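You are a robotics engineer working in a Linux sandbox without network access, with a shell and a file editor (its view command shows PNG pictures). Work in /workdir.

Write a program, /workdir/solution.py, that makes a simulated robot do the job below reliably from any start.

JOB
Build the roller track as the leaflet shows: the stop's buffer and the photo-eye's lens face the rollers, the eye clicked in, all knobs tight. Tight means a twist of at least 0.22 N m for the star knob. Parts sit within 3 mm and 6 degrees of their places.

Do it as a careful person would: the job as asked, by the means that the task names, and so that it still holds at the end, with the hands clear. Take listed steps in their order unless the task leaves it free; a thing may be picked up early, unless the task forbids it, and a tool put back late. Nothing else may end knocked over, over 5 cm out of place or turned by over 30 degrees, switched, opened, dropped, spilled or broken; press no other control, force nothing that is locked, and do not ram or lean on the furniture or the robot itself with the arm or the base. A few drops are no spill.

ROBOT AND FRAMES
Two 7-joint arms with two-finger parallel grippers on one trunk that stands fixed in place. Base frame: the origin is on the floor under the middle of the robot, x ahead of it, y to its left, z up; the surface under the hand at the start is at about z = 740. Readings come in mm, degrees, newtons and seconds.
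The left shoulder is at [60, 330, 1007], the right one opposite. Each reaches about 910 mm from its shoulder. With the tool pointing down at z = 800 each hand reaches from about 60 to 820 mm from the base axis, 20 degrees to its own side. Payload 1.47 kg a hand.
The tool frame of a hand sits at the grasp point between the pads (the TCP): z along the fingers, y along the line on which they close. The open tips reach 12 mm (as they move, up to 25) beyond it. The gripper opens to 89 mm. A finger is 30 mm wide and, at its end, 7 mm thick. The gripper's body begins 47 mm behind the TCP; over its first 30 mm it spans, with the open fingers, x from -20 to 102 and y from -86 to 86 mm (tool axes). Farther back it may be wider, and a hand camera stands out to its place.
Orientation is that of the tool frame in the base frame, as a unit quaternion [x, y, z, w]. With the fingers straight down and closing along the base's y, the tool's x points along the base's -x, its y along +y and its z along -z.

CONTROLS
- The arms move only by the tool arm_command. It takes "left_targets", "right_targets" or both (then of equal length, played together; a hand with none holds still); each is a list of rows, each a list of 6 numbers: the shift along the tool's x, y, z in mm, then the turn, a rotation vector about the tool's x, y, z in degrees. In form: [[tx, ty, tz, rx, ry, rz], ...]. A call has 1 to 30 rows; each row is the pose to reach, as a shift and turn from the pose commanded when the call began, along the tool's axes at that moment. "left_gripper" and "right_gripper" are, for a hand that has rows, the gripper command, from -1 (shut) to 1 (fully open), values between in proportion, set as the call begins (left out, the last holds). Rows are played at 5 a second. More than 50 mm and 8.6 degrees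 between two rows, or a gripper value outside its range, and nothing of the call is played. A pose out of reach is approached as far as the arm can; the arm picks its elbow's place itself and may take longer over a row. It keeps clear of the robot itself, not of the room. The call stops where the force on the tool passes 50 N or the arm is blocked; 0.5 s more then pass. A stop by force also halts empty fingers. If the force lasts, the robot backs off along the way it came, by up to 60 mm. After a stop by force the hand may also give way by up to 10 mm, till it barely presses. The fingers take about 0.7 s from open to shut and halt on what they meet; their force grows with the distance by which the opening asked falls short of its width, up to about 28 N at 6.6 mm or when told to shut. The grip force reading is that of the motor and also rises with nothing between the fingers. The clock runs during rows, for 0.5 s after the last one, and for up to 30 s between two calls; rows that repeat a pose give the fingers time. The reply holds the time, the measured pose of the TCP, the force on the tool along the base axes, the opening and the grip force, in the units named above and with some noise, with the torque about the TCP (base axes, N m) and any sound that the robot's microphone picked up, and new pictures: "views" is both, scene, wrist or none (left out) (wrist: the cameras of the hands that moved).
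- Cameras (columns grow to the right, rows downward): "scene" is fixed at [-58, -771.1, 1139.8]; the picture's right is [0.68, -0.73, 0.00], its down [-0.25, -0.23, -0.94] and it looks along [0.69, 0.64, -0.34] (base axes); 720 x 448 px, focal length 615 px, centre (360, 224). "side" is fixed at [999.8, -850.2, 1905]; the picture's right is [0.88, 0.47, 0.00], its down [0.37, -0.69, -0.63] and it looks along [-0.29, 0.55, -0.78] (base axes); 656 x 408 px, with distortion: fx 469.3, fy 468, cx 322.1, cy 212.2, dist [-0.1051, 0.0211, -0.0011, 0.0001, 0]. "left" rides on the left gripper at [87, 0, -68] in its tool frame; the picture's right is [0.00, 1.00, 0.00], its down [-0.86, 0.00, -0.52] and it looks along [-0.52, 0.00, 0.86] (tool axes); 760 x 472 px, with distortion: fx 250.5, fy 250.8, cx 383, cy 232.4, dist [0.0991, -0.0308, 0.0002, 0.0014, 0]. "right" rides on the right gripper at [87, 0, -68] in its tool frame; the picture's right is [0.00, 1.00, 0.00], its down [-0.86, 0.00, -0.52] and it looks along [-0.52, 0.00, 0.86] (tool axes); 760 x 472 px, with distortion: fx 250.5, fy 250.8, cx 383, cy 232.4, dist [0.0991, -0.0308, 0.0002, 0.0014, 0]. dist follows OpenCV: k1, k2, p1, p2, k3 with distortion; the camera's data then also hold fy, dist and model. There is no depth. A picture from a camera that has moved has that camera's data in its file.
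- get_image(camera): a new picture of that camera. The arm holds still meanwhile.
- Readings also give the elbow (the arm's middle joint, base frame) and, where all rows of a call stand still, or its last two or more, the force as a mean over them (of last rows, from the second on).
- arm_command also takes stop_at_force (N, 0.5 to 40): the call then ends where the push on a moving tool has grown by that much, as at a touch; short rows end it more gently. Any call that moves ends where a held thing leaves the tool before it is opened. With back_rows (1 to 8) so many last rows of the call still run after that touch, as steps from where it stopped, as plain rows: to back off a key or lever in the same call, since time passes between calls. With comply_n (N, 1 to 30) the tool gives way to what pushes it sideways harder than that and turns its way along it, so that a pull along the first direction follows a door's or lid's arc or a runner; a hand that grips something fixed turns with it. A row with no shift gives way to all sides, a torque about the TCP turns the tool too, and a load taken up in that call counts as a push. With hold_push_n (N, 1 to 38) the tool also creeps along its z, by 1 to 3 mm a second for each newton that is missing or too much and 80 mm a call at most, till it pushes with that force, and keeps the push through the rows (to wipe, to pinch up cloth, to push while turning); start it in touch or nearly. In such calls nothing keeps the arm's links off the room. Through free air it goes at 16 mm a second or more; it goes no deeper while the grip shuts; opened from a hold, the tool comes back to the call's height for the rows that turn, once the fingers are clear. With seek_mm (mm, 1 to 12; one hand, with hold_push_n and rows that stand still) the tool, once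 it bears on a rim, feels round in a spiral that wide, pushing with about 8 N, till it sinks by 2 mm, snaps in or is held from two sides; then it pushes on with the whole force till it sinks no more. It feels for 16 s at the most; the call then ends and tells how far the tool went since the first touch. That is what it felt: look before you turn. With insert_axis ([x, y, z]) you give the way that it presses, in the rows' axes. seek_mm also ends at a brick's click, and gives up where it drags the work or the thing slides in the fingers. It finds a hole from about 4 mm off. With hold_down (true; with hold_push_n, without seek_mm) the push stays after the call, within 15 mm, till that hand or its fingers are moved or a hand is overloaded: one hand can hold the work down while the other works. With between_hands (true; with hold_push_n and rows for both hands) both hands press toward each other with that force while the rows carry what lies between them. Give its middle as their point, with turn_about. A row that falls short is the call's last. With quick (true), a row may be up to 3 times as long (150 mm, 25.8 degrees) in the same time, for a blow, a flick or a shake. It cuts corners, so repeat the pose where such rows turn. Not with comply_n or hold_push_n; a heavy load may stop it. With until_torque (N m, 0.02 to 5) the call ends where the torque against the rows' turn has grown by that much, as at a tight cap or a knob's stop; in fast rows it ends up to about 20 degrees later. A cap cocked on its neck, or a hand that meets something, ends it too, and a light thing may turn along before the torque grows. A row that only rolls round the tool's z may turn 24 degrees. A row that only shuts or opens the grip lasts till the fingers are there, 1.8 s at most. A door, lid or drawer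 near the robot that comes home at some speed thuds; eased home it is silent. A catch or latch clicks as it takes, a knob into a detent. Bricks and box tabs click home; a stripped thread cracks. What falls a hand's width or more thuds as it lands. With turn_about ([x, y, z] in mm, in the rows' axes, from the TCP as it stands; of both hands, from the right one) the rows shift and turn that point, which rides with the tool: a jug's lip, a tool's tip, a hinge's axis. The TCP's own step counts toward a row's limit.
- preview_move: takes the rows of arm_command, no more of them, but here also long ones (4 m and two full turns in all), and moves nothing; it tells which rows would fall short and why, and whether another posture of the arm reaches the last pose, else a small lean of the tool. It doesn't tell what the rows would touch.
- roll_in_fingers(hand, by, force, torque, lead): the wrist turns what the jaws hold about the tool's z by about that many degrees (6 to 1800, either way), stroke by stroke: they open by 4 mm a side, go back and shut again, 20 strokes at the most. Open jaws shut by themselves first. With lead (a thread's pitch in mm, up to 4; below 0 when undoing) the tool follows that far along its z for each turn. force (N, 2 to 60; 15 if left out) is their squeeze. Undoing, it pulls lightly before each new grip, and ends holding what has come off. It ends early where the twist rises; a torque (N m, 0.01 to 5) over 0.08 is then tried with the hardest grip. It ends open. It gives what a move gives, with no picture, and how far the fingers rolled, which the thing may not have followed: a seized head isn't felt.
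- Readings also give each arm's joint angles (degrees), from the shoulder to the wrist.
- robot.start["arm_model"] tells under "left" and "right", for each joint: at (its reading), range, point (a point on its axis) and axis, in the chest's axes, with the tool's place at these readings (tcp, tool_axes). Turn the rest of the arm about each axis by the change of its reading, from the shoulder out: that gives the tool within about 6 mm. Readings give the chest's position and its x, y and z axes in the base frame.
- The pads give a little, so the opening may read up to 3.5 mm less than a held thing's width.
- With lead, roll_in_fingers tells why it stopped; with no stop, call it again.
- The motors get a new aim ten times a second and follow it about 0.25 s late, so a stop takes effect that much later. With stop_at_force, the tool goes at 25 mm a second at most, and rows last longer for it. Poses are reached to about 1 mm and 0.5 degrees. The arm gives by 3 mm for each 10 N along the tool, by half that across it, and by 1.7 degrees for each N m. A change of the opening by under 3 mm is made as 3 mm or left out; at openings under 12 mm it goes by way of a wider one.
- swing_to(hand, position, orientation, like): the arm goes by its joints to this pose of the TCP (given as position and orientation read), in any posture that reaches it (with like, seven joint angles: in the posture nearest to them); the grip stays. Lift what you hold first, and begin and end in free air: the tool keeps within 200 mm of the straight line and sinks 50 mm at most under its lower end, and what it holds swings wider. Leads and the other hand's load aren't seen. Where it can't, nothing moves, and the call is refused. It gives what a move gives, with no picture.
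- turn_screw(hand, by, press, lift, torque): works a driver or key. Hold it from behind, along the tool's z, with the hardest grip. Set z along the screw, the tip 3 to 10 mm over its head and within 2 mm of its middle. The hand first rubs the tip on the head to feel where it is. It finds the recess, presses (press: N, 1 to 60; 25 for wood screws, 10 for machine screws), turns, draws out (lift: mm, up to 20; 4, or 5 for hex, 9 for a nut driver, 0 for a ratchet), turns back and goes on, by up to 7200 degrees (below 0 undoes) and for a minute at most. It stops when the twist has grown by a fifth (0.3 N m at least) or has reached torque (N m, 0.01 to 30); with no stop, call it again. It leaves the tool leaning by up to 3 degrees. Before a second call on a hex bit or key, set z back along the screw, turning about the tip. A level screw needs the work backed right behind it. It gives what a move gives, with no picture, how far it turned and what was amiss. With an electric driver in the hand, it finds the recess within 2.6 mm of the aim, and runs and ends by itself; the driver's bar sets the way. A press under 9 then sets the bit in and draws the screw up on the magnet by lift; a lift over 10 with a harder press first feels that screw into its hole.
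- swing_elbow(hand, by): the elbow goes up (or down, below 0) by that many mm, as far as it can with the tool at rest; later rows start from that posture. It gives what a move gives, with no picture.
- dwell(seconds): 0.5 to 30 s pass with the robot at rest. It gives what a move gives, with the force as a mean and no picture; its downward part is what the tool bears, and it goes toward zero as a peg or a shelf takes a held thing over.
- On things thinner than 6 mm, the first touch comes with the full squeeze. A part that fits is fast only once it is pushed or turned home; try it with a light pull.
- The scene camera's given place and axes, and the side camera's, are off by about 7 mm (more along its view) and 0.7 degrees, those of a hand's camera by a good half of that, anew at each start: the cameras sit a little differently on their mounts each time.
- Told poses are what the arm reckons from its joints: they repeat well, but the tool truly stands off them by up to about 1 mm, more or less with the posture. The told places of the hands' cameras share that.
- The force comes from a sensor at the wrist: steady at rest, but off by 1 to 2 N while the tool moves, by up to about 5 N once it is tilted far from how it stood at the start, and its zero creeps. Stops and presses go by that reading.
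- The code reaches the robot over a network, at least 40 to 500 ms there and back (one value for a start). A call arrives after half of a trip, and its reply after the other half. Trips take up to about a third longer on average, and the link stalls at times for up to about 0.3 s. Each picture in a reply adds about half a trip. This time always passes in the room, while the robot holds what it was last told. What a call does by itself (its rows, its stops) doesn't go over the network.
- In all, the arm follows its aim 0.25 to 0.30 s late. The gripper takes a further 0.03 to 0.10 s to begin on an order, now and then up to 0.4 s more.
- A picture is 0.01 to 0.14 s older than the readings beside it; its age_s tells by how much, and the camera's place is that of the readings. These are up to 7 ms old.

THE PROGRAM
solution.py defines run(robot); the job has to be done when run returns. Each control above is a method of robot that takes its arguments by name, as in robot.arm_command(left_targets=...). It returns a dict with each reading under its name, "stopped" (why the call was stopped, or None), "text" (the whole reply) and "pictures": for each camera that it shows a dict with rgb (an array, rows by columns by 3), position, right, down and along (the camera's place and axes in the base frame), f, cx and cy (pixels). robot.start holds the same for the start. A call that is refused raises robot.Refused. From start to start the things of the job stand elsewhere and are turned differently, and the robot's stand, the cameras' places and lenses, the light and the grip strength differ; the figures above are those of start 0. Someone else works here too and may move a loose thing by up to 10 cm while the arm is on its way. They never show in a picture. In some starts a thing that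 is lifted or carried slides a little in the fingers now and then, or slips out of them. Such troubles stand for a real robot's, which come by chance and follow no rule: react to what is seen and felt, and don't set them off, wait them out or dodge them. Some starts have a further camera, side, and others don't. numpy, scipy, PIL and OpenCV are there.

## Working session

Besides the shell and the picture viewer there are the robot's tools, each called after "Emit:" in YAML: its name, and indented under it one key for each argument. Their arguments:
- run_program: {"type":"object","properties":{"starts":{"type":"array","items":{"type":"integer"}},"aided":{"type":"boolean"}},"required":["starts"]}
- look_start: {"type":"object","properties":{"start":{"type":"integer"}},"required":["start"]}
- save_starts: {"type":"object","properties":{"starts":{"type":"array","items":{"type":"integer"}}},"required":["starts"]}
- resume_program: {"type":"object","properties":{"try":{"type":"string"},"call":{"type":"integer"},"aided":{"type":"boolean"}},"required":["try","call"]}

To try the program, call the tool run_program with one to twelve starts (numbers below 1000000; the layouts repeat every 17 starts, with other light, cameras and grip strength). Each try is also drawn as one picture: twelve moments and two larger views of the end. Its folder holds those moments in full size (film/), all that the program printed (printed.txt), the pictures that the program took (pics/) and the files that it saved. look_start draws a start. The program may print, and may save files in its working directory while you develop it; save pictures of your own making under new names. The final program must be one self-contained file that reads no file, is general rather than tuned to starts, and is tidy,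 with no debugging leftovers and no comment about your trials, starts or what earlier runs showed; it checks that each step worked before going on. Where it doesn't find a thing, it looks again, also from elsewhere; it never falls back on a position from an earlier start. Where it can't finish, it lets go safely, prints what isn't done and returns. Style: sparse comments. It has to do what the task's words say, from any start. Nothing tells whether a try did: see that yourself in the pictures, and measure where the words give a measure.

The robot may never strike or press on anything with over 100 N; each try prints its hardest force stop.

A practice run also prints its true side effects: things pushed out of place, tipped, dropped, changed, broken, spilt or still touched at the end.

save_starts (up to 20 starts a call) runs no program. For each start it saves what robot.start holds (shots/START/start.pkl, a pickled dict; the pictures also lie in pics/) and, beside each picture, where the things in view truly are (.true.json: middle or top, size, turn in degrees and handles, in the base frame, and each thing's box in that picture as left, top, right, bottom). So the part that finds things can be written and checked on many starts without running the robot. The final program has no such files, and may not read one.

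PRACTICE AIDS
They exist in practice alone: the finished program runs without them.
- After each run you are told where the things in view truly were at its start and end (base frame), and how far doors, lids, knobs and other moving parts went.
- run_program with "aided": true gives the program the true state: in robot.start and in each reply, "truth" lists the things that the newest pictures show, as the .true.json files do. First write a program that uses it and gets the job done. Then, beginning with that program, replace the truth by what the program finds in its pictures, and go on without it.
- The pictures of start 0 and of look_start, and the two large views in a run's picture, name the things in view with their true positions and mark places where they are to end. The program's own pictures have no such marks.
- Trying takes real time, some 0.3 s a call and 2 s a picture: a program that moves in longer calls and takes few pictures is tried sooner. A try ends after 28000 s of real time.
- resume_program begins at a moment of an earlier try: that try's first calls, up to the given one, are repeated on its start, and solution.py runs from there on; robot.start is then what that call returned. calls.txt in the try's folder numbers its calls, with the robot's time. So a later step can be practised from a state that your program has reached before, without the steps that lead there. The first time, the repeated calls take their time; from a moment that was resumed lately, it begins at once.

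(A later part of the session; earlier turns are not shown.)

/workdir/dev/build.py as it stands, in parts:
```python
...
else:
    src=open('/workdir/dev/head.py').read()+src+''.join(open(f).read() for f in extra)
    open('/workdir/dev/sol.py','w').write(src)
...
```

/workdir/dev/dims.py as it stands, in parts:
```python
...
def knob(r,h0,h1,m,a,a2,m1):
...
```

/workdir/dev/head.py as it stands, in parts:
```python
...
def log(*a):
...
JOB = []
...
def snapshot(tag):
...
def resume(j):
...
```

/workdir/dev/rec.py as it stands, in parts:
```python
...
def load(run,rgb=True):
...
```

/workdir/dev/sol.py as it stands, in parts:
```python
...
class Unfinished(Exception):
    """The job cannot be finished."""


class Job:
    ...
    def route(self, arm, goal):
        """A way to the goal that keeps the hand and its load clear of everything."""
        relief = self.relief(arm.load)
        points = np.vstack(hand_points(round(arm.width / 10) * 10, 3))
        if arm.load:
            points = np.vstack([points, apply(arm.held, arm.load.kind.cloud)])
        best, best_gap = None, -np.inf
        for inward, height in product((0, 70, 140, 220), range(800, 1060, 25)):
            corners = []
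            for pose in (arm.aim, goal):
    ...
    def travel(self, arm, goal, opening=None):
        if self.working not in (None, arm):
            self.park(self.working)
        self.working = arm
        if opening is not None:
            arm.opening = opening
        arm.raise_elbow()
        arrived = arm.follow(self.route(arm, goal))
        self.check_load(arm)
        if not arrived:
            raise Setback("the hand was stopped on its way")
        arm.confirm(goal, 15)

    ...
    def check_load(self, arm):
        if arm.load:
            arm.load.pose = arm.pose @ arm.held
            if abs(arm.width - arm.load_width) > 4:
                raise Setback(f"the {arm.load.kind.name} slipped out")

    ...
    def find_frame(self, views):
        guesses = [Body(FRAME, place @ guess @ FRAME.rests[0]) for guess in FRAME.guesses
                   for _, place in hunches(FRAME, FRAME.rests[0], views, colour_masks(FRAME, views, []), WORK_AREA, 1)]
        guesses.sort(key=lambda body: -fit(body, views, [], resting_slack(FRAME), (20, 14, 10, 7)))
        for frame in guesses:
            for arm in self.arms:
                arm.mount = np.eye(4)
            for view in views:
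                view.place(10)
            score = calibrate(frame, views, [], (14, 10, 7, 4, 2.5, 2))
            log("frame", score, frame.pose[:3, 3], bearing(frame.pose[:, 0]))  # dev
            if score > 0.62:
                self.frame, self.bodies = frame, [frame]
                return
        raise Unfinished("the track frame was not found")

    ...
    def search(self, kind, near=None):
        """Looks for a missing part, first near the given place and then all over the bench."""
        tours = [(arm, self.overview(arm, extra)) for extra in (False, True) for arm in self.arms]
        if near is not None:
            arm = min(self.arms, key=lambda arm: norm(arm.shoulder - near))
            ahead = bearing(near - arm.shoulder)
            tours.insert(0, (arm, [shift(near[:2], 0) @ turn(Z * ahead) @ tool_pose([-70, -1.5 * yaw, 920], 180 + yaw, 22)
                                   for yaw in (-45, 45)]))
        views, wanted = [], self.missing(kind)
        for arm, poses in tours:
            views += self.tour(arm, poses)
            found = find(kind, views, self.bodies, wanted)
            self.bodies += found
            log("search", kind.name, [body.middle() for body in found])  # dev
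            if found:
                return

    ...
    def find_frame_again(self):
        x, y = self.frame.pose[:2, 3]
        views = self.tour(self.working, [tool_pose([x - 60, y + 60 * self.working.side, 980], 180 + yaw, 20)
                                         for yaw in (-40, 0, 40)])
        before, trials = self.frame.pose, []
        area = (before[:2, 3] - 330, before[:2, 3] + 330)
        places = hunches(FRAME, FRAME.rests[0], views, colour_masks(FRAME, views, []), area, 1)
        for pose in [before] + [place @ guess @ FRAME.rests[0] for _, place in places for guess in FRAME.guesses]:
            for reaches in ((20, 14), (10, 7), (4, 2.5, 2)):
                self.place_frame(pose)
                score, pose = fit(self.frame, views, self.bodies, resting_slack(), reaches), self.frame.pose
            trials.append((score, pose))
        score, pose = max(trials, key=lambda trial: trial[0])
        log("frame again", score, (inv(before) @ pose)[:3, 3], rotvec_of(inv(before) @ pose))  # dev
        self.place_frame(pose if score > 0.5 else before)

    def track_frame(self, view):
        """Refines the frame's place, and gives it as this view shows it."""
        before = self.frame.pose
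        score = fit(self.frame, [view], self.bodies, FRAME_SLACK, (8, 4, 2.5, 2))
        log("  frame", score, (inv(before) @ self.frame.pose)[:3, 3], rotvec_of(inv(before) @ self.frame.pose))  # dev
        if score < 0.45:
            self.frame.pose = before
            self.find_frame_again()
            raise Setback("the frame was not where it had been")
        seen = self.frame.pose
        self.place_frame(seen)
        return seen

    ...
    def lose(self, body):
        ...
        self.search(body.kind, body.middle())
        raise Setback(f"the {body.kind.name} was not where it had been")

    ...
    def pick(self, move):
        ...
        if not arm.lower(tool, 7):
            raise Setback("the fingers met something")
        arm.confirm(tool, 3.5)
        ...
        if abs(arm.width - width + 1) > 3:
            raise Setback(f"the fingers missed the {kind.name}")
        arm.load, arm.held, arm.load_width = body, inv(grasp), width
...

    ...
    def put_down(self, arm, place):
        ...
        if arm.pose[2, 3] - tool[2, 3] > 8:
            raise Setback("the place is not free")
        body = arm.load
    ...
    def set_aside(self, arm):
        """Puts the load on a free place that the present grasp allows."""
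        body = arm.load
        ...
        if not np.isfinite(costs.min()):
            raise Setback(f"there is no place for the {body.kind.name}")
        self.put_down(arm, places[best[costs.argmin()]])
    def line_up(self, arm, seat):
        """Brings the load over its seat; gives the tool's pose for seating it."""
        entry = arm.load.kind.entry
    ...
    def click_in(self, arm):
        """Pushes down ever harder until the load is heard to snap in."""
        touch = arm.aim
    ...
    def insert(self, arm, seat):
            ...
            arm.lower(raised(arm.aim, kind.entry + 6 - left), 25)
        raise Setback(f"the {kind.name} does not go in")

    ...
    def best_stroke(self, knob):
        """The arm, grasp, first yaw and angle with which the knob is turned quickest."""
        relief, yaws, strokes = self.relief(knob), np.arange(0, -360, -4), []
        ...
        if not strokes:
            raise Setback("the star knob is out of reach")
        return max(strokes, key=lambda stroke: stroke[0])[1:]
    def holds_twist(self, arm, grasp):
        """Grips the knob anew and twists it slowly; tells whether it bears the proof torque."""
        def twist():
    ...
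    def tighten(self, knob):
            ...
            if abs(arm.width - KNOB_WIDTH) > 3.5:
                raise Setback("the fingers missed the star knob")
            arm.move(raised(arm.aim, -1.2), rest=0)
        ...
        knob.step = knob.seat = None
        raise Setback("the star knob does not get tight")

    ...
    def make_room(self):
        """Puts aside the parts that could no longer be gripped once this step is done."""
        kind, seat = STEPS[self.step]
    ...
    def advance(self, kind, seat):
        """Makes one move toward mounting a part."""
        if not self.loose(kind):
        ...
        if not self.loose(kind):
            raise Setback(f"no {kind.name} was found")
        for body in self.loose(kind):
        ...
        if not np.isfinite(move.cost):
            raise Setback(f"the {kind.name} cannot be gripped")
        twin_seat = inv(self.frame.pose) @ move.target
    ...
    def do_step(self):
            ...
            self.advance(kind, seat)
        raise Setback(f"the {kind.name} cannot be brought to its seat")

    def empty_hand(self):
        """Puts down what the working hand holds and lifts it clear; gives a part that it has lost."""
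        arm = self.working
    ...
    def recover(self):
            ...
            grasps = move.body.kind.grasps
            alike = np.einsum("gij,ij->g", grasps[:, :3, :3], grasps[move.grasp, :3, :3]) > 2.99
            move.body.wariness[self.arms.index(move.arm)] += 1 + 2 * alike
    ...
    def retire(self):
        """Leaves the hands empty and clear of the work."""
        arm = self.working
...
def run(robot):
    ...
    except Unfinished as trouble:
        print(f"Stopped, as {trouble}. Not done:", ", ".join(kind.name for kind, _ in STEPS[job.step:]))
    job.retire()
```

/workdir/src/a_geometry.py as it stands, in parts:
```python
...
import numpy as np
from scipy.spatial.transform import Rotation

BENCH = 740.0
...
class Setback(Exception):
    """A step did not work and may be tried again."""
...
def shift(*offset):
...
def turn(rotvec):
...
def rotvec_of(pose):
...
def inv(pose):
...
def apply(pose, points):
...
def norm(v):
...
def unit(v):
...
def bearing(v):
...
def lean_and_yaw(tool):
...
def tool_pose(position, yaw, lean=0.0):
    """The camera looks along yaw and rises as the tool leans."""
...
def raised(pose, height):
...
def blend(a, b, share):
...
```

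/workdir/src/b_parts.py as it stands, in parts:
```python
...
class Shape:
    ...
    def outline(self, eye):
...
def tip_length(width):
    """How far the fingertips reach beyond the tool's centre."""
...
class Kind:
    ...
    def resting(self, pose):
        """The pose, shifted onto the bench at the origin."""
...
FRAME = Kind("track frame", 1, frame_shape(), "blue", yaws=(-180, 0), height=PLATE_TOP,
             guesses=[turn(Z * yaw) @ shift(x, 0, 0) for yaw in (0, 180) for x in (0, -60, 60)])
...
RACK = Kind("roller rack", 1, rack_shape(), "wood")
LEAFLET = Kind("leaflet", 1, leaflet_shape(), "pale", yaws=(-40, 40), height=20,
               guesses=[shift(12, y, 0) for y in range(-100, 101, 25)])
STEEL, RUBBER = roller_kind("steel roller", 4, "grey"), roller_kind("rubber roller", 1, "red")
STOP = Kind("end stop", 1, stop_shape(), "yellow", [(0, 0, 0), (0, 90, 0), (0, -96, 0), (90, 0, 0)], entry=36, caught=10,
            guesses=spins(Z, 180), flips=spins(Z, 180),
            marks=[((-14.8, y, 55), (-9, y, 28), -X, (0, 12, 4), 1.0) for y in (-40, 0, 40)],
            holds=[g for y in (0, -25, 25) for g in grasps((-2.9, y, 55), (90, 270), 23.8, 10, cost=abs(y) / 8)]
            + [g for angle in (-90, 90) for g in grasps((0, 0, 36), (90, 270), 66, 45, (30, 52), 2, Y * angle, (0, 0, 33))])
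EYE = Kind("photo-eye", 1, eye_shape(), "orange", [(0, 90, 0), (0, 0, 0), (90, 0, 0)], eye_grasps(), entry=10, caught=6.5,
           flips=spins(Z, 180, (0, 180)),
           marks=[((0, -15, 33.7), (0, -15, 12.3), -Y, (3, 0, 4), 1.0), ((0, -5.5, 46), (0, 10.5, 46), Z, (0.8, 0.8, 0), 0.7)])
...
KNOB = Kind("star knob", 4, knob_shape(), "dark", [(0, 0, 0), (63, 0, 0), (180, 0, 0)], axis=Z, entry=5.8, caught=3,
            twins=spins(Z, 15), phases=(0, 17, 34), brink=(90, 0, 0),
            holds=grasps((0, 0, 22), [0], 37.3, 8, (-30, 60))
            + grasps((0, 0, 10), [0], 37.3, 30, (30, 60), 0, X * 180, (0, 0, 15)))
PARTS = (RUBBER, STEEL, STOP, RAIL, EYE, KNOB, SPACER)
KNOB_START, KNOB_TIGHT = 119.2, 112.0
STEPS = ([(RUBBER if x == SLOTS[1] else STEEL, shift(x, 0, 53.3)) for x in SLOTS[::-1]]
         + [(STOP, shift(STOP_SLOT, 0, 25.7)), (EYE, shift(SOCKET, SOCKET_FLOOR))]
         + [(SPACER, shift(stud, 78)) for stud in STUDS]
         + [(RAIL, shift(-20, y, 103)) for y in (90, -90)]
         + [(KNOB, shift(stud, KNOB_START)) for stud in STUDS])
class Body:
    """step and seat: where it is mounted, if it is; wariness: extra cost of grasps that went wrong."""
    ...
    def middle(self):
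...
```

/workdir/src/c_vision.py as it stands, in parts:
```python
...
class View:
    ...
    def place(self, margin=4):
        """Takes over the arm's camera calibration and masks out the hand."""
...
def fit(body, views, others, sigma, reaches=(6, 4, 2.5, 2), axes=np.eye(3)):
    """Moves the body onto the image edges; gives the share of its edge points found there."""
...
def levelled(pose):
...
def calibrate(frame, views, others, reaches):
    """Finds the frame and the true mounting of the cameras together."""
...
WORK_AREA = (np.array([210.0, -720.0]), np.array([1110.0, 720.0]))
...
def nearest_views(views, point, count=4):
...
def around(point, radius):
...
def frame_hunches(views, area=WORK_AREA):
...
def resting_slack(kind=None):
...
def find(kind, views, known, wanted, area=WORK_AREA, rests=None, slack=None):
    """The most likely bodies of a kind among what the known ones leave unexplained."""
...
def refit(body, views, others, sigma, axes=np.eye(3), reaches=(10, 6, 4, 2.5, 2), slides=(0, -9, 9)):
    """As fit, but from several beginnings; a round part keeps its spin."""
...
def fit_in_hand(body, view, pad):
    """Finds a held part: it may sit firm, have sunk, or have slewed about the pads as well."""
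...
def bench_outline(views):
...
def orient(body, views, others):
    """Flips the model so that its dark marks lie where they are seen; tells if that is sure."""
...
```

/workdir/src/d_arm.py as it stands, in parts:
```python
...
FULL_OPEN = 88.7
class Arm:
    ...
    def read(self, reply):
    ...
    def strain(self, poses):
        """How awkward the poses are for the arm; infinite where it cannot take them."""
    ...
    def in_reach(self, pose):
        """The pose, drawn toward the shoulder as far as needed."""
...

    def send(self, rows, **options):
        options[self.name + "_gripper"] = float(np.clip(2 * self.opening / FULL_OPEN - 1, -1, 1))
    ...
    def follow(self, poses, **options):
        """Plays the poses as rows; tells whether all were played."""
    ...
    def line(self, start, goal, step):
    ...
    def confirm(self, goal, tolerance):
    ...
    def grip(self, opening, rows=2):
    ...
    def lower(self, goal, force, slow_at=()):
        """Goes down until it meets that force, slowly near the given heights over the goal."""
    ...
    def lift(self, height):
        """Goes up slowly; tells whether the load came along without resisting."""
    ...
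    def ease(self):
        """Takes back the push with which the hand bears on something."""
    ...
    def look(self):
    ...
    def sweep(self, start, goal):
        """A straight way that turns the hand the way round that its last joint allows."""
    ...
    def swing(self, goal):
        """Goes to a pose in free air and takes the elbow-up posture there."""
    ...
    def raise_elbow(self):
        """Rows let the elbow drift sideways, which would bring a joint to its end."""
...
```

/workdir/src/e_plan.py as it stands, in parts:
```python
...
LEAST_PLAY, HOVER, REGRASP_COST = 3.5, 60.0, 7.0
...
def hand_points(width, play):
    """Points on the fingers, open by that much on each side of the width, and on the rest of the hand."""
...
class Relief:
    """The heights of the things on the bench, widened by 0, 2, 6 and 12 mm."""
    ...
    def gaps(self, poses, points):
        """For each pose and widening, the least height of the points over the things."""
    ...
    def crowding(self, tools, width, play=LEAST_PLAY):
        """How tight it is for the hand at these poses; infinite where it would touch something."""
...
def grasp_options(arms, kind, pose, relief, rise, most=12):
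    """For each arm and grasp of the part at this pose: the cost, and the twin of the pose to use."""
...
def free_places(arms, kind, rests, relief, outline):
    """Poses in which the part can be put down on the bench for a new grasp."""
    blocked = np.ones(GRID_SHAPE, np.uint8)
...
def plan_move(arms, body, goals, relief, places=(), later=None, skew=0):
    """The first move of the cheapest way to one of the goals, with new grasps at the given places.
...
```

```bash
cd /workdir && cat > src/f_job.py <<'EOF'
# ---------------------------------------------------------------- the job

FRAME_SLACK, ASKEW_SLACK = [3, 3, 0.4, 0.06, 0.06, 1.5], [8, 8, 8, 8, 8, 10]
STOP_TORQUE, PROOF_TORQUE, PITCH, KNOB_WIDTH = 0.36, 0.3, 1.25, 37.3
TRIES = 10
SEARCH_OFFSETS = ((0, 0, 0), (0, 0, 0), (0.9, 0, 0), (-0.9, 0, 0), (0, 0.9, 0), (0, -0.9, 0), (0, 0, 0.5), (0, 0, -0.5),
                  (1.3, 1.3, 0), (-1.3, -1.3, 0), (1.3, -1.3, 0), (-1.3, 1.3, 0))


class Unfinished(Exception):
    """The job cannot be finished."""


def cheapest(moves):
    return min(moves, key=lambda move: move.cost)


class Job:
    def __init__(self, robot):
        self.arms = [Arm(robot, name) for name in ("left", "right")]
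        self.bodies, self.frame, self.outline = [], None, None
        self.working, self.move, self.step = None, None, 0

    def loose(self, *kinds):
        return [body for body in self.bodies if body.kind in kinds and body.seat is None]

    def missing(self, kind):
        return kind.count - sum(body.kind is kind for body in self.bodies)

    def others(self, body):
        return [other for other in self.bodies if other is not body]

    def relief(self, without=None):
        return Relief(self.others(without))

    # ------------------------------------------------------------ getting about

    def route(self, arm, goal):
        """A way to the goal that keeps the hand and its load clear of everything."""
        relief, points = self.relief(arm.load), arm.outline()
        best, best_gap = None, -np.inf
        for inward, height in product((0, 70, 140, 220), range(800, 1085, 25)):
            corners = []
            for pose in (arm.aim, goal):
                pull = inward * unit((arm.shoulder - pose[:3, 3]) * [1, 1, 0]) * (pose[0, 3] > 560)
                corners.append(arm.in_reach(shift(pull + Z * max(height - pose[2, 3], 0)) @ pose))
            across = [arm.in_reach(pose) for pose in arm.sweep(*corners)]
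            fine = np.array([blend(a, b, s) for a, b in zip(corners[:1] + across, across) for s in (0.3, 0.65, 1)])
            slopes = np.array([blend(a, b, s) for a, b in zip((arm.aim, goal), corners) for s in np.arange(1, 9) / 8])
            floor = relief.gaps(np.array([arm.aim, goal]), points)[:, 0].min()
            gap = min(relief.gaps(fine, points)[:, 3].min() - 12,
                      (fine[:, 2] @ np.c_[points, np.ones(len(points))].T).min() - BENCH - 48,
                      relief.gaps(slopes, points)[:, 0].min() - min(floor, 5) + 1)
            if gap > best_gap:
                best_gap, best = gap, [pose for a, b in zip(corners[:1] + across, across) for pose in arm.line(a, b, 45)]
                if norm((corners[0] - arm.aim)[:3, 3]) > 2:
                    best = arm.line(arm.aim, corners[0], 35) + corners[:1] + best
                if norm((corners[1] - goal)[:3, 3]) > 2:
                    best = best + corners[1:] + arm.line(corners[1], goal, 25)
            if gap > 0:
                break
        log("  route", arm.name, goal[:3, 3], "inward", inward, "height", height, "gap", best_gap, len(best))  # dev
        if best_gap < -15:
            raise Setback("there is no clear way")
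        return best + [goal]

    def travel(self, arm, goal, opening=None):
        if self.working not in (None, arm):
            self.park(self.working)
        self.working = arm
        if opening is not None:
            arm.opening = opening
        arm.raise_elbow()
        arrived = arm.follow(self.route(arm, goal))
        self.check_load(arm)
        if not arrived:
            raise Setback("the hand was stopped on its way")
        arm.confirm(goal, 15)

    def park(self, arm):
        self.travel(arm, arm.home())
        if abs(arm.joints[2]) > 15:
            arm.swing(arm.home())

    def check_load(self, arm):
        if arm.load:
            arm.load.pose = arm.pose @ arm.held
            if abs(arm.width - arm.load_width) > 4:
                raise Setback(f"the {arm.load.kind.name} slipped out")

    # ------------------------------------------------------------ looking

    def overview(self, arm, extra=False):
        side = arm.side
        if extra:
            return [tool_pose([260, 480 * side, 930], 180, 5), tool_pose([480, 560 * side, 920], 180 + 30 * side, 25),
                    tool_pose([720, 480 * side, 900], 180, 35), tool_pose([330, 150 * side, 930], 180 - 60 * side, 10)]
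        return [tool_pose([500, 400 * side, 950], 180, 25), tool_pose([650, 400 * side, 950], 180, 33),
                tool_pose([470, 130 * side, 960], 180 - 20 * side, 25)]

    def frame_view(self, arm, place):
        x, y, side = place[0], place[1], arm.side
        return [tool_pose([x - 40, y + 60 * side, 940], 90 * side, 10),
                tool_pose([x - 40, y + 120 * side, 940], -90 * side, 10),
                tool_pose([x, y + 40 * side, 930], 180 - 25 * side, 25),
                tool_pose([x + 50, y + 100 * side, 915], 180 - 25 * side, 30)]

    def tour(self, arm, poses):
        """Pictures from those of the poses that the hand can get to."""
        views, relief, points = [], self.relief(), np.vstack(hand_points(FULL_OPEN, 3))
        for pose in map(arm.in_reach, poses):
            with suppress(Setback):
                gap = relief.gaps(pose[None], points)[0, 3]
                self.travel(arm, arm.in_reach(raised(pose, max(12 - gap, 0))), FULL_OPEN)
                views.append(arm.look())
        return views

    def survey(self):
        views = []
        for arm in self.arms:
            arm.swing(arm.home())
            views.append(arm.look())
        for arm in self.arms:
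            views += self.tour(arm, self.overview(arm))
            places = [pose[:3, 3] for pose in frame_hunches(views)] or [(500, 0)]
            views += self.tour(arm, self.frame_view(arm, places[0]))
        for arm in self.arms[::-1]:
            if not self.find_frame(views):
                views += self.tour(arm, self.overview(arm, True))
        if not self.find_frame(views):
            raise Unfinished("the track frame was not found")
        x, y = self.frame.pose[:2, 3]
        self.bodies += find(LEAFLET, views, self.bodies, 1, (np.array([x + 100, y - 400]), np.array([x + 600, y + 400])))
        self.bodies += find(RACK, views, self.bodies, 1)
        self.outline = bench_outline(views)
        self.find_parts(views)
        for arm in self.arms[::-1]:
            if any(self.missing(kind) for kind in PARTS):
                views += self.tour(arm, self.overview(arm, True))
                self.find_parts(views)
        for body in self.loose(*PARTS):
            body.oriented = body.oriented or orient(body, views, self.bodies)
            refit(body, nearest_views(views, body.middle()) or views, self.bodies, resting_slack(body.kind))
        for body in self.bodies: log("have", body.kind.name, body.middle(), bearing(body.pose[:, 0]))  # dev

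    def find_frame(self, views):
        guesses = [] if self.frame else [Body(FRAME, pose) for pose in frame_hunches(views)]
        guesses.sort(key=lambda body: -fit(body, views, [], resting_slack(), (20, 14, 10, 7)))
        for frame in guesses:
            score = calibrate(frame, views, [], (14, 10, 7, 4, 2.5, 2))
            log("frame", score, frame.pose[:3, 3], bearing(frame.pose[:, 0]))  # dev
            if score > 0.62:
                self.frame, self.bodies = frame, [frame]
                break
            for view in views:
                view.arm.mount = np.eye(4)
                view.place(10)
        return self.frame is not None

    def find_parts(self, views):
        for kind in PARTS:
            if self.missing(kind):
                usual = kind.rests[:2 if kind in (STEEL, RUBBER) else 1]
                self.bodies += find(kind, views, self.bodies, self.missing(kind), rests=usual)

    def locate(self, body, views):
        """Brings a loose part's pose up to date; gives how well it fits the pictures."""
        before, others = body.pose, self.others(body)
        score = refit(body, views, others, resting_slack())
        if score < 0.3:
            body.pose = before
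        for rival in find(body.kind, views, others, 1, around(body.middle(), 130)) if score < 0.62 else ():
            better = refit(rival, views, others, resting_slack())
            log("  rival", body.kind.name, score, better, rival.middle() - body.middle())  # dev
            if better > max(score + 0.08, 0.5):
                body.pose, body.oriented, score = rival.pose, rival.oriented, better
        return score

    def inspect(self, place):
        """Looks at a place from three sides and locates the loose parts that lie there."""
        arm = min(self.arms, key=lambda arm: norm(arm.shoulder - place))
        ahead = shift(place[:2], 0) @ turn(Z * bearing(place - arm.shoulder))
        views = self.tour(arm, [ahead @ tool_pose([-50 - abs(yaw) / 3, -1.3 * yaw, 895], 180 + yaw, 22)
                                for yaw in (-50, 0, 50)])
        for body in self.loose(*PARTS):
            near = nearest_views(views, body.middle())
            if near and norm(apply(body.pose, body.kind.cloud)[:, :2] - place[:2]).min() < 140:
                before = body.middle()  # dev
                self.locate(body, near)
                log("  inspected", body.kind.name, body.middle(), body.middle() - before)  # dev
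        return views

    def search(self, kind, near=None):
        """Looks for a missing part, first near the given place and then all over the bench."""
        def spotted(views, area=WORK_AREA):
            found = views and (find(kind, views, self.bodies, self.missing(kind), area)
                               or find(kind, views, self.bodies, 1, area, slack=ASKEW_SLACK))
            log("search", kind.name, [(body.middle(), rotvec_of(body.pose).round()) for body in found])  # dev
            for body in found:
                self.bodies.append(body)
                body.oriented = body.oriented or orient(body, views, self.bodies)
            return found

        if near is not None and spotted(self.inspect(near), around(near, 260)):
            return
        for arm in sorted(self.arms, key=lambda arm: arm is not self.working):
            for poses in (self.overview(arm), self.frame_view(arm, self.frame.pose[:3, 3]), self.overview(arm, True)):
                if spotted(self.tour(arm, poses)):
                    return

    def look_for(self, body):
        self.bodies.remove(body)
        self.search(body.kind, body.middle())

    def place_frame(self, pose):
        self.frame.pose = levelled(pose)
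        for body in self.bodies:
            if body.seat is not None:
                body.pose = self.frame.pose @ body.seat

    def find_frame_again(self):
        arm, before = self.working, self.frame.pose
        views = self.tour(arm, [tool_pose(before[:3, 3] + [-60, 60 * arm.side, 250], 180 + yaw, 20) for yaw in (-40, 0, 40)])
        trials = [(0.5, before)]
        for pose in [before] + frame_hunches(views, around(before[:3, 3], 330)) if views else ():
            for reaches in ((20, 14), (10, 7), (4, 2.5, 2)):
                self.place_frame(pose)
                score, pose = fit(self.frame, views, self.bodies, resting_slack(), reaches), self.frame.pose
            trials.append((score, pose))
        score, pose = max(trials, key=lambda trial: trial[0])
        log("frame again", score, (inv(before) @ pose)[:3, 3], rotvec_of(inv(before) @ pose))  # dev
        self.place_frame(pose)

    def track_frame(self, view):
        """Refines the frame's place, and gives it as this view shows it."""
        before = self.frame.pose
        score = fit(self.frame, [view], self.bodies, FRAME_SLACK, (8, 4, 2.5, 2))
        log("  frame", score, (inv(before) @ self.frame.pose)[:3, 3], rotvec_of(inv(before) @ self.frame.pose))  # dev
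        if score < 0.45:
            self.frame.pose = before
            self.find_frame_again()
            raise Setback("the frame was not where it had been")
        seen = self.frame.pose
        self.place_frame(seen)
        return seen

    def measure_load(self, arm):
        """Finds how the part sits between the fingers; gives the picture."""
        view = arm.look()
        self.check_load(arm)
        body = arm.load
        score = fit_in_hand(body, view, apply(arm.pose, Z * (tip_length(arm.load_width) - 6)))
        log("  load", score, body.middle() - apply(arm.pose @ arm.held, body.kind.middle), rotvec_of(inv(arm.pose) @ body.pose @ inv(arm.held)))  # dev
        if score > 0.45:
            arm.held = inv(arm.pose) @ body.pose
        body.pose = arm.pose @ arm.held
        return view

    def identify(self, body):
        """Looks at a part from its corners until it is known which way round it lies."""
        views, relief = [], self.relief()
        for yaw in bearing(body.pose[:, 1]) + np.array([45, 225, 135, 315, 0, 180, 90, 270]):
            options = [(arm, shift(body.middle()) @ turn(Z * yaw) @ tool_pose([back, 0, height], 0, lean))
                       for arm in self.arms for back, height, lean in
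                       ((0, 70, 0), (0, 70, -15), (30, 90, 0), (-60, 90, -15), (-170, 80, 60))]
            costs = [arm.strain(pose) + relief.crowding(pose[None], FULL_OPEN, 10)[0] for arm, pose in options]
            arm, pose = options[np.argmin(costs)]
            new = self.tour(arm, [pose]) if np.isfinite(min(costs)) else []
            views += new
            if new and self.locate(body, views) < 0.4:
                self.look_for(body)
                raise Setback(f"the {body.kind.name} was not where it had been")
            if new and orient(body, views, self.bodies):
                break
        body.oriented = True

    # ------------------------------------------------------------ handling

    def widest_play(self, body, tool, width):
        relief = self.relief(body)
        least = relief.crowding(tool[None], width)[0]
        for play in (14, 9, 6):
            if width + 2 * play < FULL_OPEN and relief.crowding(tool[None], width, play)[0] <= least + 0.5 < np.inf:
                return play
        return LEAST_PLAY

    def pick(self, move):
        arm, body, kind = move.arm, move.body, move.body.kind
        grasp, width = kind.grasps[move.grasp], kind.widths[move.grasp]
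        planned, self.move = body.pose @ move.source @ grasp, move
        self.travel(arm, raised(planned, HOVER), FULL_OPEN)
        score = self.locate(body, [arm.look()])
        tool = body.pose @ move.source @ grasp
        log("  seen", kind.name, score, (tool - planned)[:3, 3], rotvec_of(tool @ inv(planned)))  # dev
        if score < 0.3 or norm((tool - planned)[:3, 3]) > 12 or norm(rotvec_of(inv(planned) @ tool)) > 10:
            self.move = None
            if score < 0.3:
                self.look_for(body)
            raise Setback(f"the {kind.name} was not where it had been")
        arm.opening = width + 2 * self.widest_play(body, tool, width)
        arm.move(raised(tool, 40), rest=2)
        if not arm.lower(tool, 7):
            raise Setback("the fingers met something")
        arm.confirm(tool, 3.5)
        arm.grip(0, 3)
        log("  gripped", arm.width, (arm.pose - tool)[:3, 3], arm.force)  # dev
        if abs(arm.width - width + 1) > 3:
            raise Setback(f"the fingers missed the {kind.name}")
        arm.load, arm.held, arm.load_width = body, inv(grasp), width
        on_frame = apply(body.pose, kind.cloud)[:, 2].min() > BENCH + 20
        free = arm.lift(kind.entry + 10 if on_frame else 15)
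        mischief(self, arm)  # dev
        self.check_load(arm)
        if not free:
            self.let_go(arm)
            raise Setback(f"the {kind.name} is stuck")

    def let_go(self, arm):
        body, closing = arm.load, arm.pose[:3, 1]
        body.pose = arm.pose @ arm.held
        arm.load = None
        arm.grip(arm.load_width + 2 * min(6, self.widest_play(body, arm.pose, arm.load_width)))
        arm.move(arm.in_reach(shift(45 * unit(Z - closing * closing[2])) @ arm.aim), 15, 0)

    def put_down(self, arm, place):
        self.travel(arm, raised(place @ inv(arm.held), HOVER))
        self.measure_load(arm)
        tool = place @ inv(arm.held)
        arm.move(raised(tool, 45))
        arm.lower(raised(tool, -12), 4, (12,))
        self.check_load(arm)
        log("  put down", (arm.pose - tool)[:3, 3], arm.force)  # dev
        if arm.pose[2, 3] - tool[2, 3] > 8:
            self.measure_load(arm)
            if arm.load.middle()[2] > apply(place, arm.load.kind.middle)[2] + 8:
                raise Setback("the place is not free")
        body = arm.load
        self.let_go(arm)
        body.pose = shift(body.middle()[:2] - apply(place, body.kind.middle)[:2], 0) @ place

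    def set_aside(self, arm):
        """Puts the load on a free place that the present grasp allows."""
        body, relief = arm.load, self.relief(arm.load)
        places = np.array([place @ twin for place in self.staging_places(body, relief, True)
                           for twin in body.kind.twins]).reshape(-1, 4, 4)
        tools = places @ inv(arm.held)
        costs = np.maximum(arm.strain(tools), arm.strain(raised(tools, HOVER))) + (tools[:, 2, 1] / 0.15) ** 2
        costs += 6 * (1 + tools[:, 2, 2]) + 5 * (np.abs(places[:, 2, 2]) < 0.9)
        costs += 9 * (norm(tools[:, :2, 3] - arm.pose[:2, 3]) < 30)
        best = np.argsort(costs)[:300]
        costs = costs[best] + relief.crowding(tools[best], arm.load_width)
        if not np.isfinite(costs).any():
            raise Setback(f"there is no place for the {body.kind.name}")
        self.put_down(arm, places[best[costs.argmin()]])

    def line_up(self, arm, seat):
        """Brings the load over its seat; gives the tool's pose for seating it."""
        name, entry = arm.load.kind.name, arm.load.kind.entry
        tool = self.frame.pose @ seat @ inv(arm.held)
        heights = [entry + 12] * 3
        if norm((tool - arm.aim)[:2, 3]) > 25:
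            heights[:0] = [entry + h for h in (32, 26, 20) if np.isfinite(arm.strain(raised(tool, entry + h)))][:1]
        for height in heights:
            planned = tool
            if norm((planned - arm.aim)[:2, 3]) > 25:
                self.travel(arm, raised(planned, height))
            else:
                arm.move(raised(planned, height), 15)
            tool = self.track_frame(self.measure_load(arm)) @ seat @ inv(arm.held)
            moved, turned = norm((tool - planned)[:3, 3]), norm(rotvec_of(inv(tool) @ planned))
            if moved > 4 or turned > 4:
                room = self.relief(arm.load).crowding(raised(tool, 3)[None], arm.load_width, 1)[0]
                if turned > 20 or not np.isfinite(room + arm.strain(raised(tool, entry + 6))):
                    raise Setback(f"the {name} has slid too far in the fingers")
            elif height == heights[-1]:
                break
        arm.move(raised(tool, entry + 6), 15)
        self.check_load(arm)
        arm.confirm(raised(tool, entry + 6), 3.5)
        log("  above", inv(self.frame.pose)[:3, :3] @ (arm.pose - tool)[:3, 3], rotvec_of(arm.pose @ inv(tool)))  # dev
        return tool

    def click_in(self, arm):
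        """Pushes down ever harder until the load is heard to snap in."""
        touch = arm.aim
        for depth in range(10, 50, 4):
            if arm.clicked or (arm.force - arm.idle_force)[2] > 36:
                break
            arm.move(raised(touch, -depth), 4, 3)
            log("  pushed", depth, arm.pose[2, 3] - touch[2, 3], arm.force, arm.clicked)  # dev
        arm.ease()
        return arm.clicked

    def insert(self, arm, seat):
        body, kind = arm.load, arm.load.kind
        for x, y, yaw in SEARCH_OFFSETS:
            tool, arm.clicked = self.line_up(arm, shift(x, y, 0) @ seat @ turn(seat[2, :3] * yaw)), False
            arm.lower(raised(tool, -6), 6, (kind.entry + 6, 6))
            left = arm.pose[2, 3] - tool[2, 3]
            log("  lowered", (x, y, yaw), "left", left, "of", kind.entry, inv(self.frame.pose)[:3, :3] @ (arm.pose - tool)[:3, 3], arm.force, arm.torque)  # dev
            self.check_load(arm)
            if left > kind.caught and abs(left - kind.entry) > 3:
                self.measure_load(arm)
                left = body.middle()[2] - apply(self.frame.pose @ seat, kind.middle)[2]
            if left < kind.caught and (kind is not EYE or self.click_in(arm)):
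                return
            self.check_load(arm)
            if not arm.lift(max(kind.entry + 8 - left, 8)):
                break
        raise Setback(f"the {kind.name} does not go in")

    def sits(self, arm, body, seat):
        """Looks for the part at its seat and over it; gives how well it was seen, and whether it is seated."""
        for rise in (0, 40):
            if rise:
                arm.move(arm.in_reach(raised(arm.aim, rise)))
            view = arm.look()
            goal, trials = self.track_frame(view) @ seat, []
            for height in (0, 0.5 * body.kind.entry, body.kind.entry):
                if not trials or trials[0][0] < 0.62:
                    body.pose = raised(goal, height)
                    score = refit(body, [view], self.bodies, [3, 3, 3, 2, 2, 12 if body.kind is KNOB else 2])
                    trials.append((score - 0.1 * (height > 0), body.pose))
            score, body.pose = max(trials, key=lambda trial: trial[0])
            off, askew = norm(body.middle() - apply(goal, body.kind.middle)), norm(rotvec_of(inv(goal) @ body.pose))
            log("  verify", body.kind.name, score, body.middle() - apply(goal, body.kind.middle), rotvec_of(inv(goal) @ body.pose))  # dev
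            if score > 0.42 and off < 3 and askew < 5:
                return score, True
        return score, False

    def mount(self, move, seat):
        arm, body = move.arm, move.body
        self.insert(arm, inv(self.frame.pose) @ move.target)
        self.let_go(arm)
        body.step, body.seat = self.step, seat
        score, seated = self.sits(arm, body, seat)
        if seated or body.kind is EYE:
            body.pose = self.frame.pose @ seat
            return
        body.step = body.seat = self.move = None
        if score < 0.42:
            self.look_for(body)
        raise Setback(f"the {body.kind.name} does not sit right")

    # ------------------------------------------------------------ knobs

    def best_stroke(self, knob):
        """The arm, grasp, first yaw and angle with which the knob is turned quickest."""
        relief, yaws, strokes = self.relief(knob), np.arange(0, -360, -4), []
        for arm, lean in product(self.arms, (0, 8, 15, 22, 30)):
            grasp = tool_pose((0, 0, 22), 0, lean) @ shift(0, 0, 8 - tip_length(KNOB_WIDTH))
            tools = np.array([shift(knob.pose[:3, 3]) @ turn(Z * yaw) @ grasp for yaw in yaws])
            fine = np.isfinite(arm.strain(raised(tools, 25)) + relief.crowding(raised(tools, -7), KNOB_WIDTH, 5))
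            for first in np.nonzero(fine & ~np.roll(fine, 1))[0]:
                angle = 4 * np.roll(fine, -first).argmin() - 8
                pace = angle / (5 + abs(angle) / (20 if lean else 60)) * (1 + 0.1 * (arm is self.working))
                strokes += [(pace, arm, grasp, yaws[first] - 2, angle)] * int(angle > 20)
        if not strokes:
            raise Setback("the star knob is out of reach")
        return max(strokes, key=lambda stroke: stroke[0])[1:]

    def holds_twist(self, arm, grasp):
        """Grips the knob anew and twists it slowly; tells whether it bears the proof torque."""
        def twist():
            return (arm.torque - np.cross((arm.pose @ inv(grasp) - arm.pose)[:3, 3], arm.force) / 1000)[2]

        arm.grip(KNOB_WIDTH + 10, 3)
        idle = twist()
        arm.grip(0, 3)
        for _ in range(12):
            arm.move(arm.aim @ inv(grasp) @ turn(-2 * Z) @ grasp, rest=2)
            log("  twist", twist() - idle, arm.force, arm.torque)  # dev
            if twist() - idle > PROOF_TORQUE:
                return True
        return False

    def tighten(self, knob):
        arm, grasp, yaw, angle = self.best_stroke(knob)
        log("  strokes", arm.name, lean_and_yaw(grasp)[0], yaw, angle)  # dev
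        quick = 23.5 if grasp[2, 2] < -0.999 else 8

        def start():
            return shift(knob.pose[:3, 3]) @ turn(Z * yaw) @ grasp

        def turned(pose, a, b, step):
            count = int(np.ceil(abs(b - a) / step))
            return [pose @ inv(grasp) @ turn(-Z * t) @ grasp for t in np.linspace(a, b, count + 1)[1:]]

        def turned_since(pose):
            return (20 - bearing((grasp @ inv(pose) @ arm.pose @ inv(grasp))[:, 0])) % 360 - 20

        self.travel(arm, raised(start(), 35), KNOB_WIDTH + 14)
        self.track_frame(arm.look())
        arm.move(raised(start(), 25))
        if not arm.lower(start(), 7):
            raise Setback("the fingers met something")
        for _ in range(int(3600 / angle) + 2):
            arm.confirm(start(), 4)
            arm.grip(0)
            if arm.width < 20:
                knob.step = knob.seat = None
            if abs(arm.width - KNOB_WIDTH) > 3.5:
                raise Setback("the fingers missed the star knob")
            arm.move(raised(arm.aim, -1.2), rest=0)
            first = arm.aim
            fast = np.clip((knob.seat[2, 3] - KNOB_TIGHT - 1) / PITCH * 360, 0, angle)
            stopped = not arm.follow(turned(first, 0, fast, quick) + turned(first, fast, angle, 8), until_torque=STOP_TORQUE)
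            tight = stopped and self.holds_twist(arm, grasp)
            reached = turned_since(first)
            log("  turned", reached, knob.seat[2, 3] - reached / 360 * PITCH, arm.width, arm.force, arm.torque, tight)  # dev
            arm.grip(KNOB_WIDTH + 10, 1)
            knob.seat = shift(knob.seat[:2, 3], max(KNOB_TIGHT, knob.seat[2, 3] - reached / 360 * PITCH))
            knob.pose = self.frame.pose @ knob.seat
            if tight:
                arm.move(arm.in_reach(raised(arm.aim, 40)), 15, 0)
                home = shift(knob.seat[:2, 3], KNOB_TIGHT)
                if knob.seat[2, 3] < KNOB_TIGHT + 1 or self.sits(arm, knob, home)[1]:
                    knob.seat, knob.pose = home, self.frame.pose @ home
                    return
                raise Setback("the star knob binds above its seat")
            arm.follow(turned(arm.aim, 0, -reached, quick) + [start()])
        raise Setback("the star knob does not get tight")

    # ------------------------------------------------------------ steps

    def staging_places(self, body, relief, every_rest=False):
        kind = body.kind
        rests = kind.rests if every_rest else [kind.resting(np.eye(4))]
        if body.pose[2, 2] < 0.9 and kind is EYE:
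            rests = rests + [kind.resting(body.pose)]
        return free_places(self.arms, kind, rests, relief, self.outline)

    def choose_move(self, kind, goal):
        reliefs = {body: self.relief(body) for body in self.loose(kind)}
        best = cheapest(plan_move(self.arms, body, [goal], relief) for body, relief in reliefs.items())
        for every_rest, skews in ((False, [0]), (True, [0, 15, -15, 28, -28] if kind is EYE else [0])):
            for (body, relief), skew in product(reliefs.items(), skews):
                if best.cost > (1000 if every_rest else 2 * REGRASP_COST + 4):
                    places = self.staging_places(body, relief, every_rest)
                    best = cheapest([best, plan_move(self.arms, body, [goal], relief, places, skew=skew)])
        return best

    def shift_to(self, body, rest):
        """Moves a loose part to any other free place, where it is let go in the given pose."""
        places = free_places(self.arms, body.kind, [rest], self.relief(), self.outline)
        move = places and plan_move(self.arms, body, places, self.relief(body))
        if not move or not np.isfinite(move.cost):
            return False
        log("shift", body.kind.name, move.arm.name, move.cost, move.target[:3, 3])  # dev
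        self.pick(move)
        self.put_down(move.arm, move.target)
        return True

    def free_up(self, kind):
        """Tips over a part that lies the wrong way up, or else clears a neighbour away from it."""
        for body in self.loose(kind):
            usual = (body.pose @ kind.twins)[:, 2, 2].max() > 0.9
            if kind.brink is not None and not usual and self.shift_to(body, kind.brink):
                return self.look_for(body)
        pairs = [(cdist(apply(body.pose, kind.cloud), apply(other.pose, other.kind.cloud)).min(), other)
                 for body in self.loose(kind) for other in self.loose(*PARTS) if other is not body]
        for distance, other in sorted(pairs, key=lambda pair: pair[0]):
            if distance < 50 and self.shift_to(other, other.kind.resting(other.pose)):
                return
        body = self.loose(kind)[0]
        self.look_for(body)
        raise Setback(f"the {kind.name} cannot be gripped")

    def make_room(self):
        """Puts aside the parts that could no longer be gripped once this step is done."""
        kind, seat = STEPS[self.step]
        coming = Body(kind, self.frame.pose @ seat)
        for later_kind, later_seat in dict(STEPS[self.step + 1:]).items():
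            for body in self.loose(later_kind):
                now, later = self.relief(body), Relief(self.others(body) + [coming])
                costs = [(grasp_options(self.arms, later_kind, body.pose, relief, HOVER)[0]
                          + np.tile(later_kind.costs, 2)).min() for relief in (now, later)]
                if costs[1] > costs[0] + REGRASP_COST:
                    move = plan_move(self.arms, body, [self.frame.pose @ later_seat], now,
                                     self.staging_places(body, later), later)
                    log("aside", later_kind.name, costs, move.cost, move.target[:3, 3])  # dev
                    if np.isfinite(move.cost):
                        self.pick(move)
                        self.put_down(move.arm, move.target)

    def advance(self, kind, seat):
        """Makes one move toward mounting a part."""
        if not self.loose(kind):
            self.search(kind)
        if not self.loose(kind):
            raise Setback(f"no {kind.name} was found")
        for body in self.loose(kind):
            if not body.oriented:
                self.identify(body)
        move = self.choose_move(kind, self.frame.pose @ seat)
        log("move", kind.name, seat[:3, 3], move.arm.name, "cost", move.cost, "from", move.body.middle(), "to", move.target[:3, 3], "lean", norm(lean_and_yaw(move.target @ kind.grasps[move.grasp])[0]))  # dev
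        if not np.isfinite(move.cost):
            self.free_up(kind)
        else:
            self.pick(move)
            self.mount(move, seat) if move.final else self.put_down(move.arm, move.target)
        self.move = None

    def do_step(self):
        kind, seat = STEPS[self.step]
        if kind is STOP:
            self.make_room()
        for _ in range(6):
            mounted = [body for body in self.bodies if body.step == self.step]
            if mounted:
                return self.tighten(mounted[0]) if kind is KNOB else None
            self.advance(kind, seat)
        raise Setback(f"the {kind.name} cannot be brought to its seat")

    def empty_hand(self):
        """Puts down what the working hand holds and lifts it clear; gives a part that it has lost."""
        arm = self.working
        body = arm.load
        if body:
            arm.grip(0, 3)
            body.pose = arm.pose @ arm.held
            if abs(arm.width - arm.load_width) < 4:
                return self.set_aside(arm) if arm.lift(body.kind.entry + 10) else self.let_go(arm)
            arm.load = None
        arm.grip(min(arm.width + 8 * (arm.opening == 0), FULL_OPEN))
        arm.move(arm.in_reach(raised(arm.aim, 50)), 15, 0)
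        return body

    def recover(self):
        move, self.move = self.move, None
        held = self.working.load
        if move:
            grasps = move.body.kind.grasps
            alike = np.einsum("gij,ij->g", grasps[:, :3, :3], grasps[move.grasp, :3, :3]) > 2.99
            move.body.wariness[self.arms.index(move.arm)] += 1 + 2 * alike
        lost = self.empty_hand()
        if lost:
            self.look_for(lost)
        elif move and not held and move.body in self.loose(*PARTS):
            self.look_for(move.body) if move.body.wariness.max() > 3 else self.inspect(move.body.middle())

    def build(self):
        first = resume(self)  # dev
        if first is None:  # dev
          self.survey()
        while self.step < len(STEPS):
            snapshot("step")  # dev
            for attempt in range(TRIES):
                try:
                    if attempt:
                        self.recover()
                    self.do_step()
                    break
                except Setback as setback:
                    trouble = setback
                    log("SETBACK", setback); print(self.step, setback)  # dev
            else:
                raise Unfinished(trouble)
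            self.step += 1

    def retire(self):
        """Leaves the hands empty and clear of the work."""
        arm = self.working
        for _ in range(3):
            with suppress(Setback):
                if self.step < len(STEPS):
                    self.empty_hand()
                return self.park(arm)
        with suppress(Setback):
            if arm.load:
                arm.lower(raised(arm.aim, BENCH - arm.aim[2, 3]), 4)
                self.let_go(arm)
            arm.move(arm.in_reach(raised(arm.aim, max(1000 - arm.aim[2, 3], 0))))


def run(robot):
    job = Job(robot)
    JOB[:] = [job]  # dev
    try:
        job.build()
    except (Unfinished, Setback) as trouble:
        print(f"Stopped, as {trouble}. Not done:", ", ".join(kind.name for kind, _ in STEPS[job.step:]))
    if job.working:
        job.retire()
EOF
python3 - <<'EOF'
def edit(p, pairs):
    s=open(p).read()
    for a,b in pairs:
        assert s.count(a)==1,(p,a,s.count(a))
        s=s.replace(a,b)
    open(p,'w').write(s)
edit('/workdir/src/a_geometry.py',[("from scipy.spatial.transform","from scipy.spatial.distance import cdist\nfrom scipy.spatial.transform")])
edit('/workdir/src/d_arm.py',[("    def send(self, rows",'''    def outline(self):
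        """Points on the hand and its load, in the tool's frame."""
        points = hand_points(round(self.width / 10) * 10, 3)
        return np.vstack(points + ((apply(self.held, self.load.kind.cloud),) if self.load else ()))

    def send(self, rows''')])
open('/workdir/dev/head.py','a').write('''def mischief(job, arm): pass\n''')
EOF
cd dev && cat > simplan.py <<'EOF'
from surv import *
KN={k.name:k for k in (FRAME,RACK,LEAFLET)+PARTS}
def job_of(name):
    R=load('/workdir/runs/'+name,False)
    class Rb: start=R[0][3]
    j=Job(Rb); bs,j.outline=pickle.load(open(f'surv/{name}.pkl','rb')); j.bodies=[Body(KN[n],P) for n,P in bs]; j.frame=j.bodies[0]
    return j
def sim(j,kind,seat):
    txt=f' | {kind.name[:4]}'
    for it in range(6):
        if not j.loose(kind): return txt+' none'
        m=j.choose_move(kind,j.frame.pose@seat); tip=False
        if not np.isfinite(m.cost) and kind.brink is not None:
            b=j.loose(kind)[0]; m=plan_move(j.arms,b,free_places(j.arms,kind,[kind.brink],j.relief(),j.outline),j.relief(b)); tip=True; txt+=' tip'
        if not np.isfinite(m.cost): return txt+' NOPLAN'
        G=kind.grasps[m.grasp]
        l0=norm(lean_and_yaw(m.body.pose@m.source@G)[0]); l1=norm(lean_and_yaw(m.target@G)[0])
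        txt+=f' {m.arm.name[0]}{m.cost-7:.0f}/{l0:.0f}>{l1:.0f}'+('' if m.final and not tip else f'@{m.target[0,3]:.0f},{m.target[1,3]:.0f},z{m.target[2,2]:.1f}')
        m.body.pose=m.target
        if tip: m.body.pose=shift(m.body.middle()[:2],0)@turn(Z*bearing(m.target[:,0]))@kind.rests[kind is KNOB]
        elif m.final: m.body.seat=seat; return txt
    return txt+' LOOP'
if __name__=='__main__':
  for name in sys.argv[1:]:
    j=job_of(name); t0=time.time()
    txt=''.join(sim(j,k,s) for k,s in STEPS)
    print(name[-2:],int(name[-2:])%17,round(time.time()-t0),txt,flush=True)
EOF
python3 build.py lib; (python3 simplan.py 012_start88 012_start75 012_start73 012_start78 010_start68 > /tmp/s1.txt 2>&1 &  python3 simplan.py 012_start81 012_start82 012_start83 012_start84 010_start70 > /tmp/s2.txt 2>&1; wait); cat /tmp/s1.txt /tmp/s2.txt
```

```text
88 3 14  | stee l2/13>13 | stee l4/13>13 | stee l4/13>13 | rubb l4/18>18 | stee l3/8>21 | end  r1/8>8 | phot r20/38>52@460,135,z1.0 r4/15>15 | spac l5/15>15 | spac r4/22>22 | spac r5/15>15 | spac r6/0>0 | guid r17/45>45 | guid r1/0>0 | star l0/15>15 | star r0/15>15 | star r0/8>8 | star r0/15>15
75 7 15  | stee l3/13>8 | stee l4/13>13 | stee l2/8>13 | rubb l2/8>13 | stee l2/13>13 | end  r4/0>0 | phot r27/30>30@413,-128,z0.0 r15/60>30 | spac r5/30>30 | spac r5/15>15 | spac r6/15>15 | spac r5/15>15 | guid r16/0>0@730,-345,z1.0 r3/15>15 | guid r9/0>0 | star r1/22>22 | star r0/0>0 | star r0/8>8 | star r0/8>8
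73 5 15  | stee l3/13>8 | stee l4/10>10 | stee l4/10>10 | rubb l7/8>8 | stee l3/8>13 | end  r3/0>0 | phot r24/0>0@408,-325,z-0.0 r16/38>52@415,-330,z1.0 r0/8>8 | spac r5/30>30 | spac r4/8>8 | spac r3/0>0 | spac r3/0>0 | guid l2/8>8 | guid r1/0>0 | star l0/8>8 | star r0/8>8 | star r0/0>0 | star r0/8>8
78 10 13  | stee l3/13>8 | stee l4/13>13 | stee l3/0>20 | rubb l3/8>13 | stee r6/8>13 | end  r1/8>8 | phot r18/30>60@460,165,z1.0 r0/0>0 | spac r5/30>30 | spac r5/8>8 | spac l5/15>15 | spac r5/15>15 | guid r1/0>0 | guid tip NOPLAN | star r0/0>0 | star r0/0>0 | star r0/8>8 | star r0/8>8
68 0 3  | stee l3/13>8 | stee l4/21>13 | stee l3/10>10 | rubb l2/13>13 | stee l2/8>13 | end  l2/8>8 | phot r24/8>8@365,-402,z-0.0 r14/60>30 | spac l4/15>15 | spac r4/15>15 | spac r4/22>22 | spac r4/22>22 | guid r2/15>15 | guid r1/0>0 | star l0/8>8 | star r0/0>0 | star r0/0>0 | star l0/0>0
81 13 18  | stee l1/8>8 | stee l3/18>18 | stee l4/13>13 | rubb l3/6>13 | stee l3/8>21 | end  r1/8>8 | phot r20/38>52@430,195,z1.0 l3/15>15 | spac l3/0>0 | spac r4/22>22 | spac r9/45>45 | spac r5/15>15 | guid l2/8>8 | guid tip NOPLAN | star l0/8>8 | star r1/22>22 | star r4/22>22 | star r0/0>0
82 14 10  | stee l3/13>8 | stee l4/13>13 | stee l5/21>13 | rubb l11/13>13 | stee l2/0>10 | end  r1/8>8 | phot r38/45>45@513,-470,z0.0 r22/38>52@460,60,z1.0 r7/22>22 | spac l5/8>8 | spac r5/37>37 | spac r5/22>22 | spac r5/8>8 | guid l7/22>22 | guid r1/0>0 | star l3/8>8 | star r1/22>22 | star r0/15>15 | star r1/22>22
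83 15 7  | stee l2/10>10 | stee l3/10>10 | stee l4/21>13 | rubb l8/22>22 | stee l3/8>13 | end  r1/0>0 | phot r22/30>60@415,45,z1.0 l2/15>15 | spac r6/37>37 | spac r6/37>37 | spac r5/15>15 | spac r5/22>22 | guid l4/8>8 | guid r1/0>0 | star r4/37>37 | star r0/15>15 | star r0/8>8 | star r0/0>0
84 16 17  | stee l1/8>8 | stee l3/8>21 | stee l4/13>13 | rubb l3/8>13 | stee none | end  l2/8>8 | phot r18/52>38@310,0,z1.0 r0/8>8 | spac l5/0>0 | spac r5/0>0 | spac r5/15>15 | spac r7/15>15 | guid r1/0>0 | guid r1/0>0 | star r0/8>8 | star r0/0>0 | star r0/8>8 | star r0/8>8
70 2 5  | stee l1/8>8 | stee l4/21>13 | stee l4/21>13 | rubb l3/13>18 | stee l2/8>13 | end  l5/8>8 | phot r22/30>60@535,-465,z1.0 r0/0>0 | spac r4/15>15 | spac r3/0>0 | spac r5/22>22 | spac r4/15>15 | guid r1/0>0 | guid r7/15>15 | star r0/0>0 | star r0/0>0 | star r0/0>0 | star r4/15>15
```

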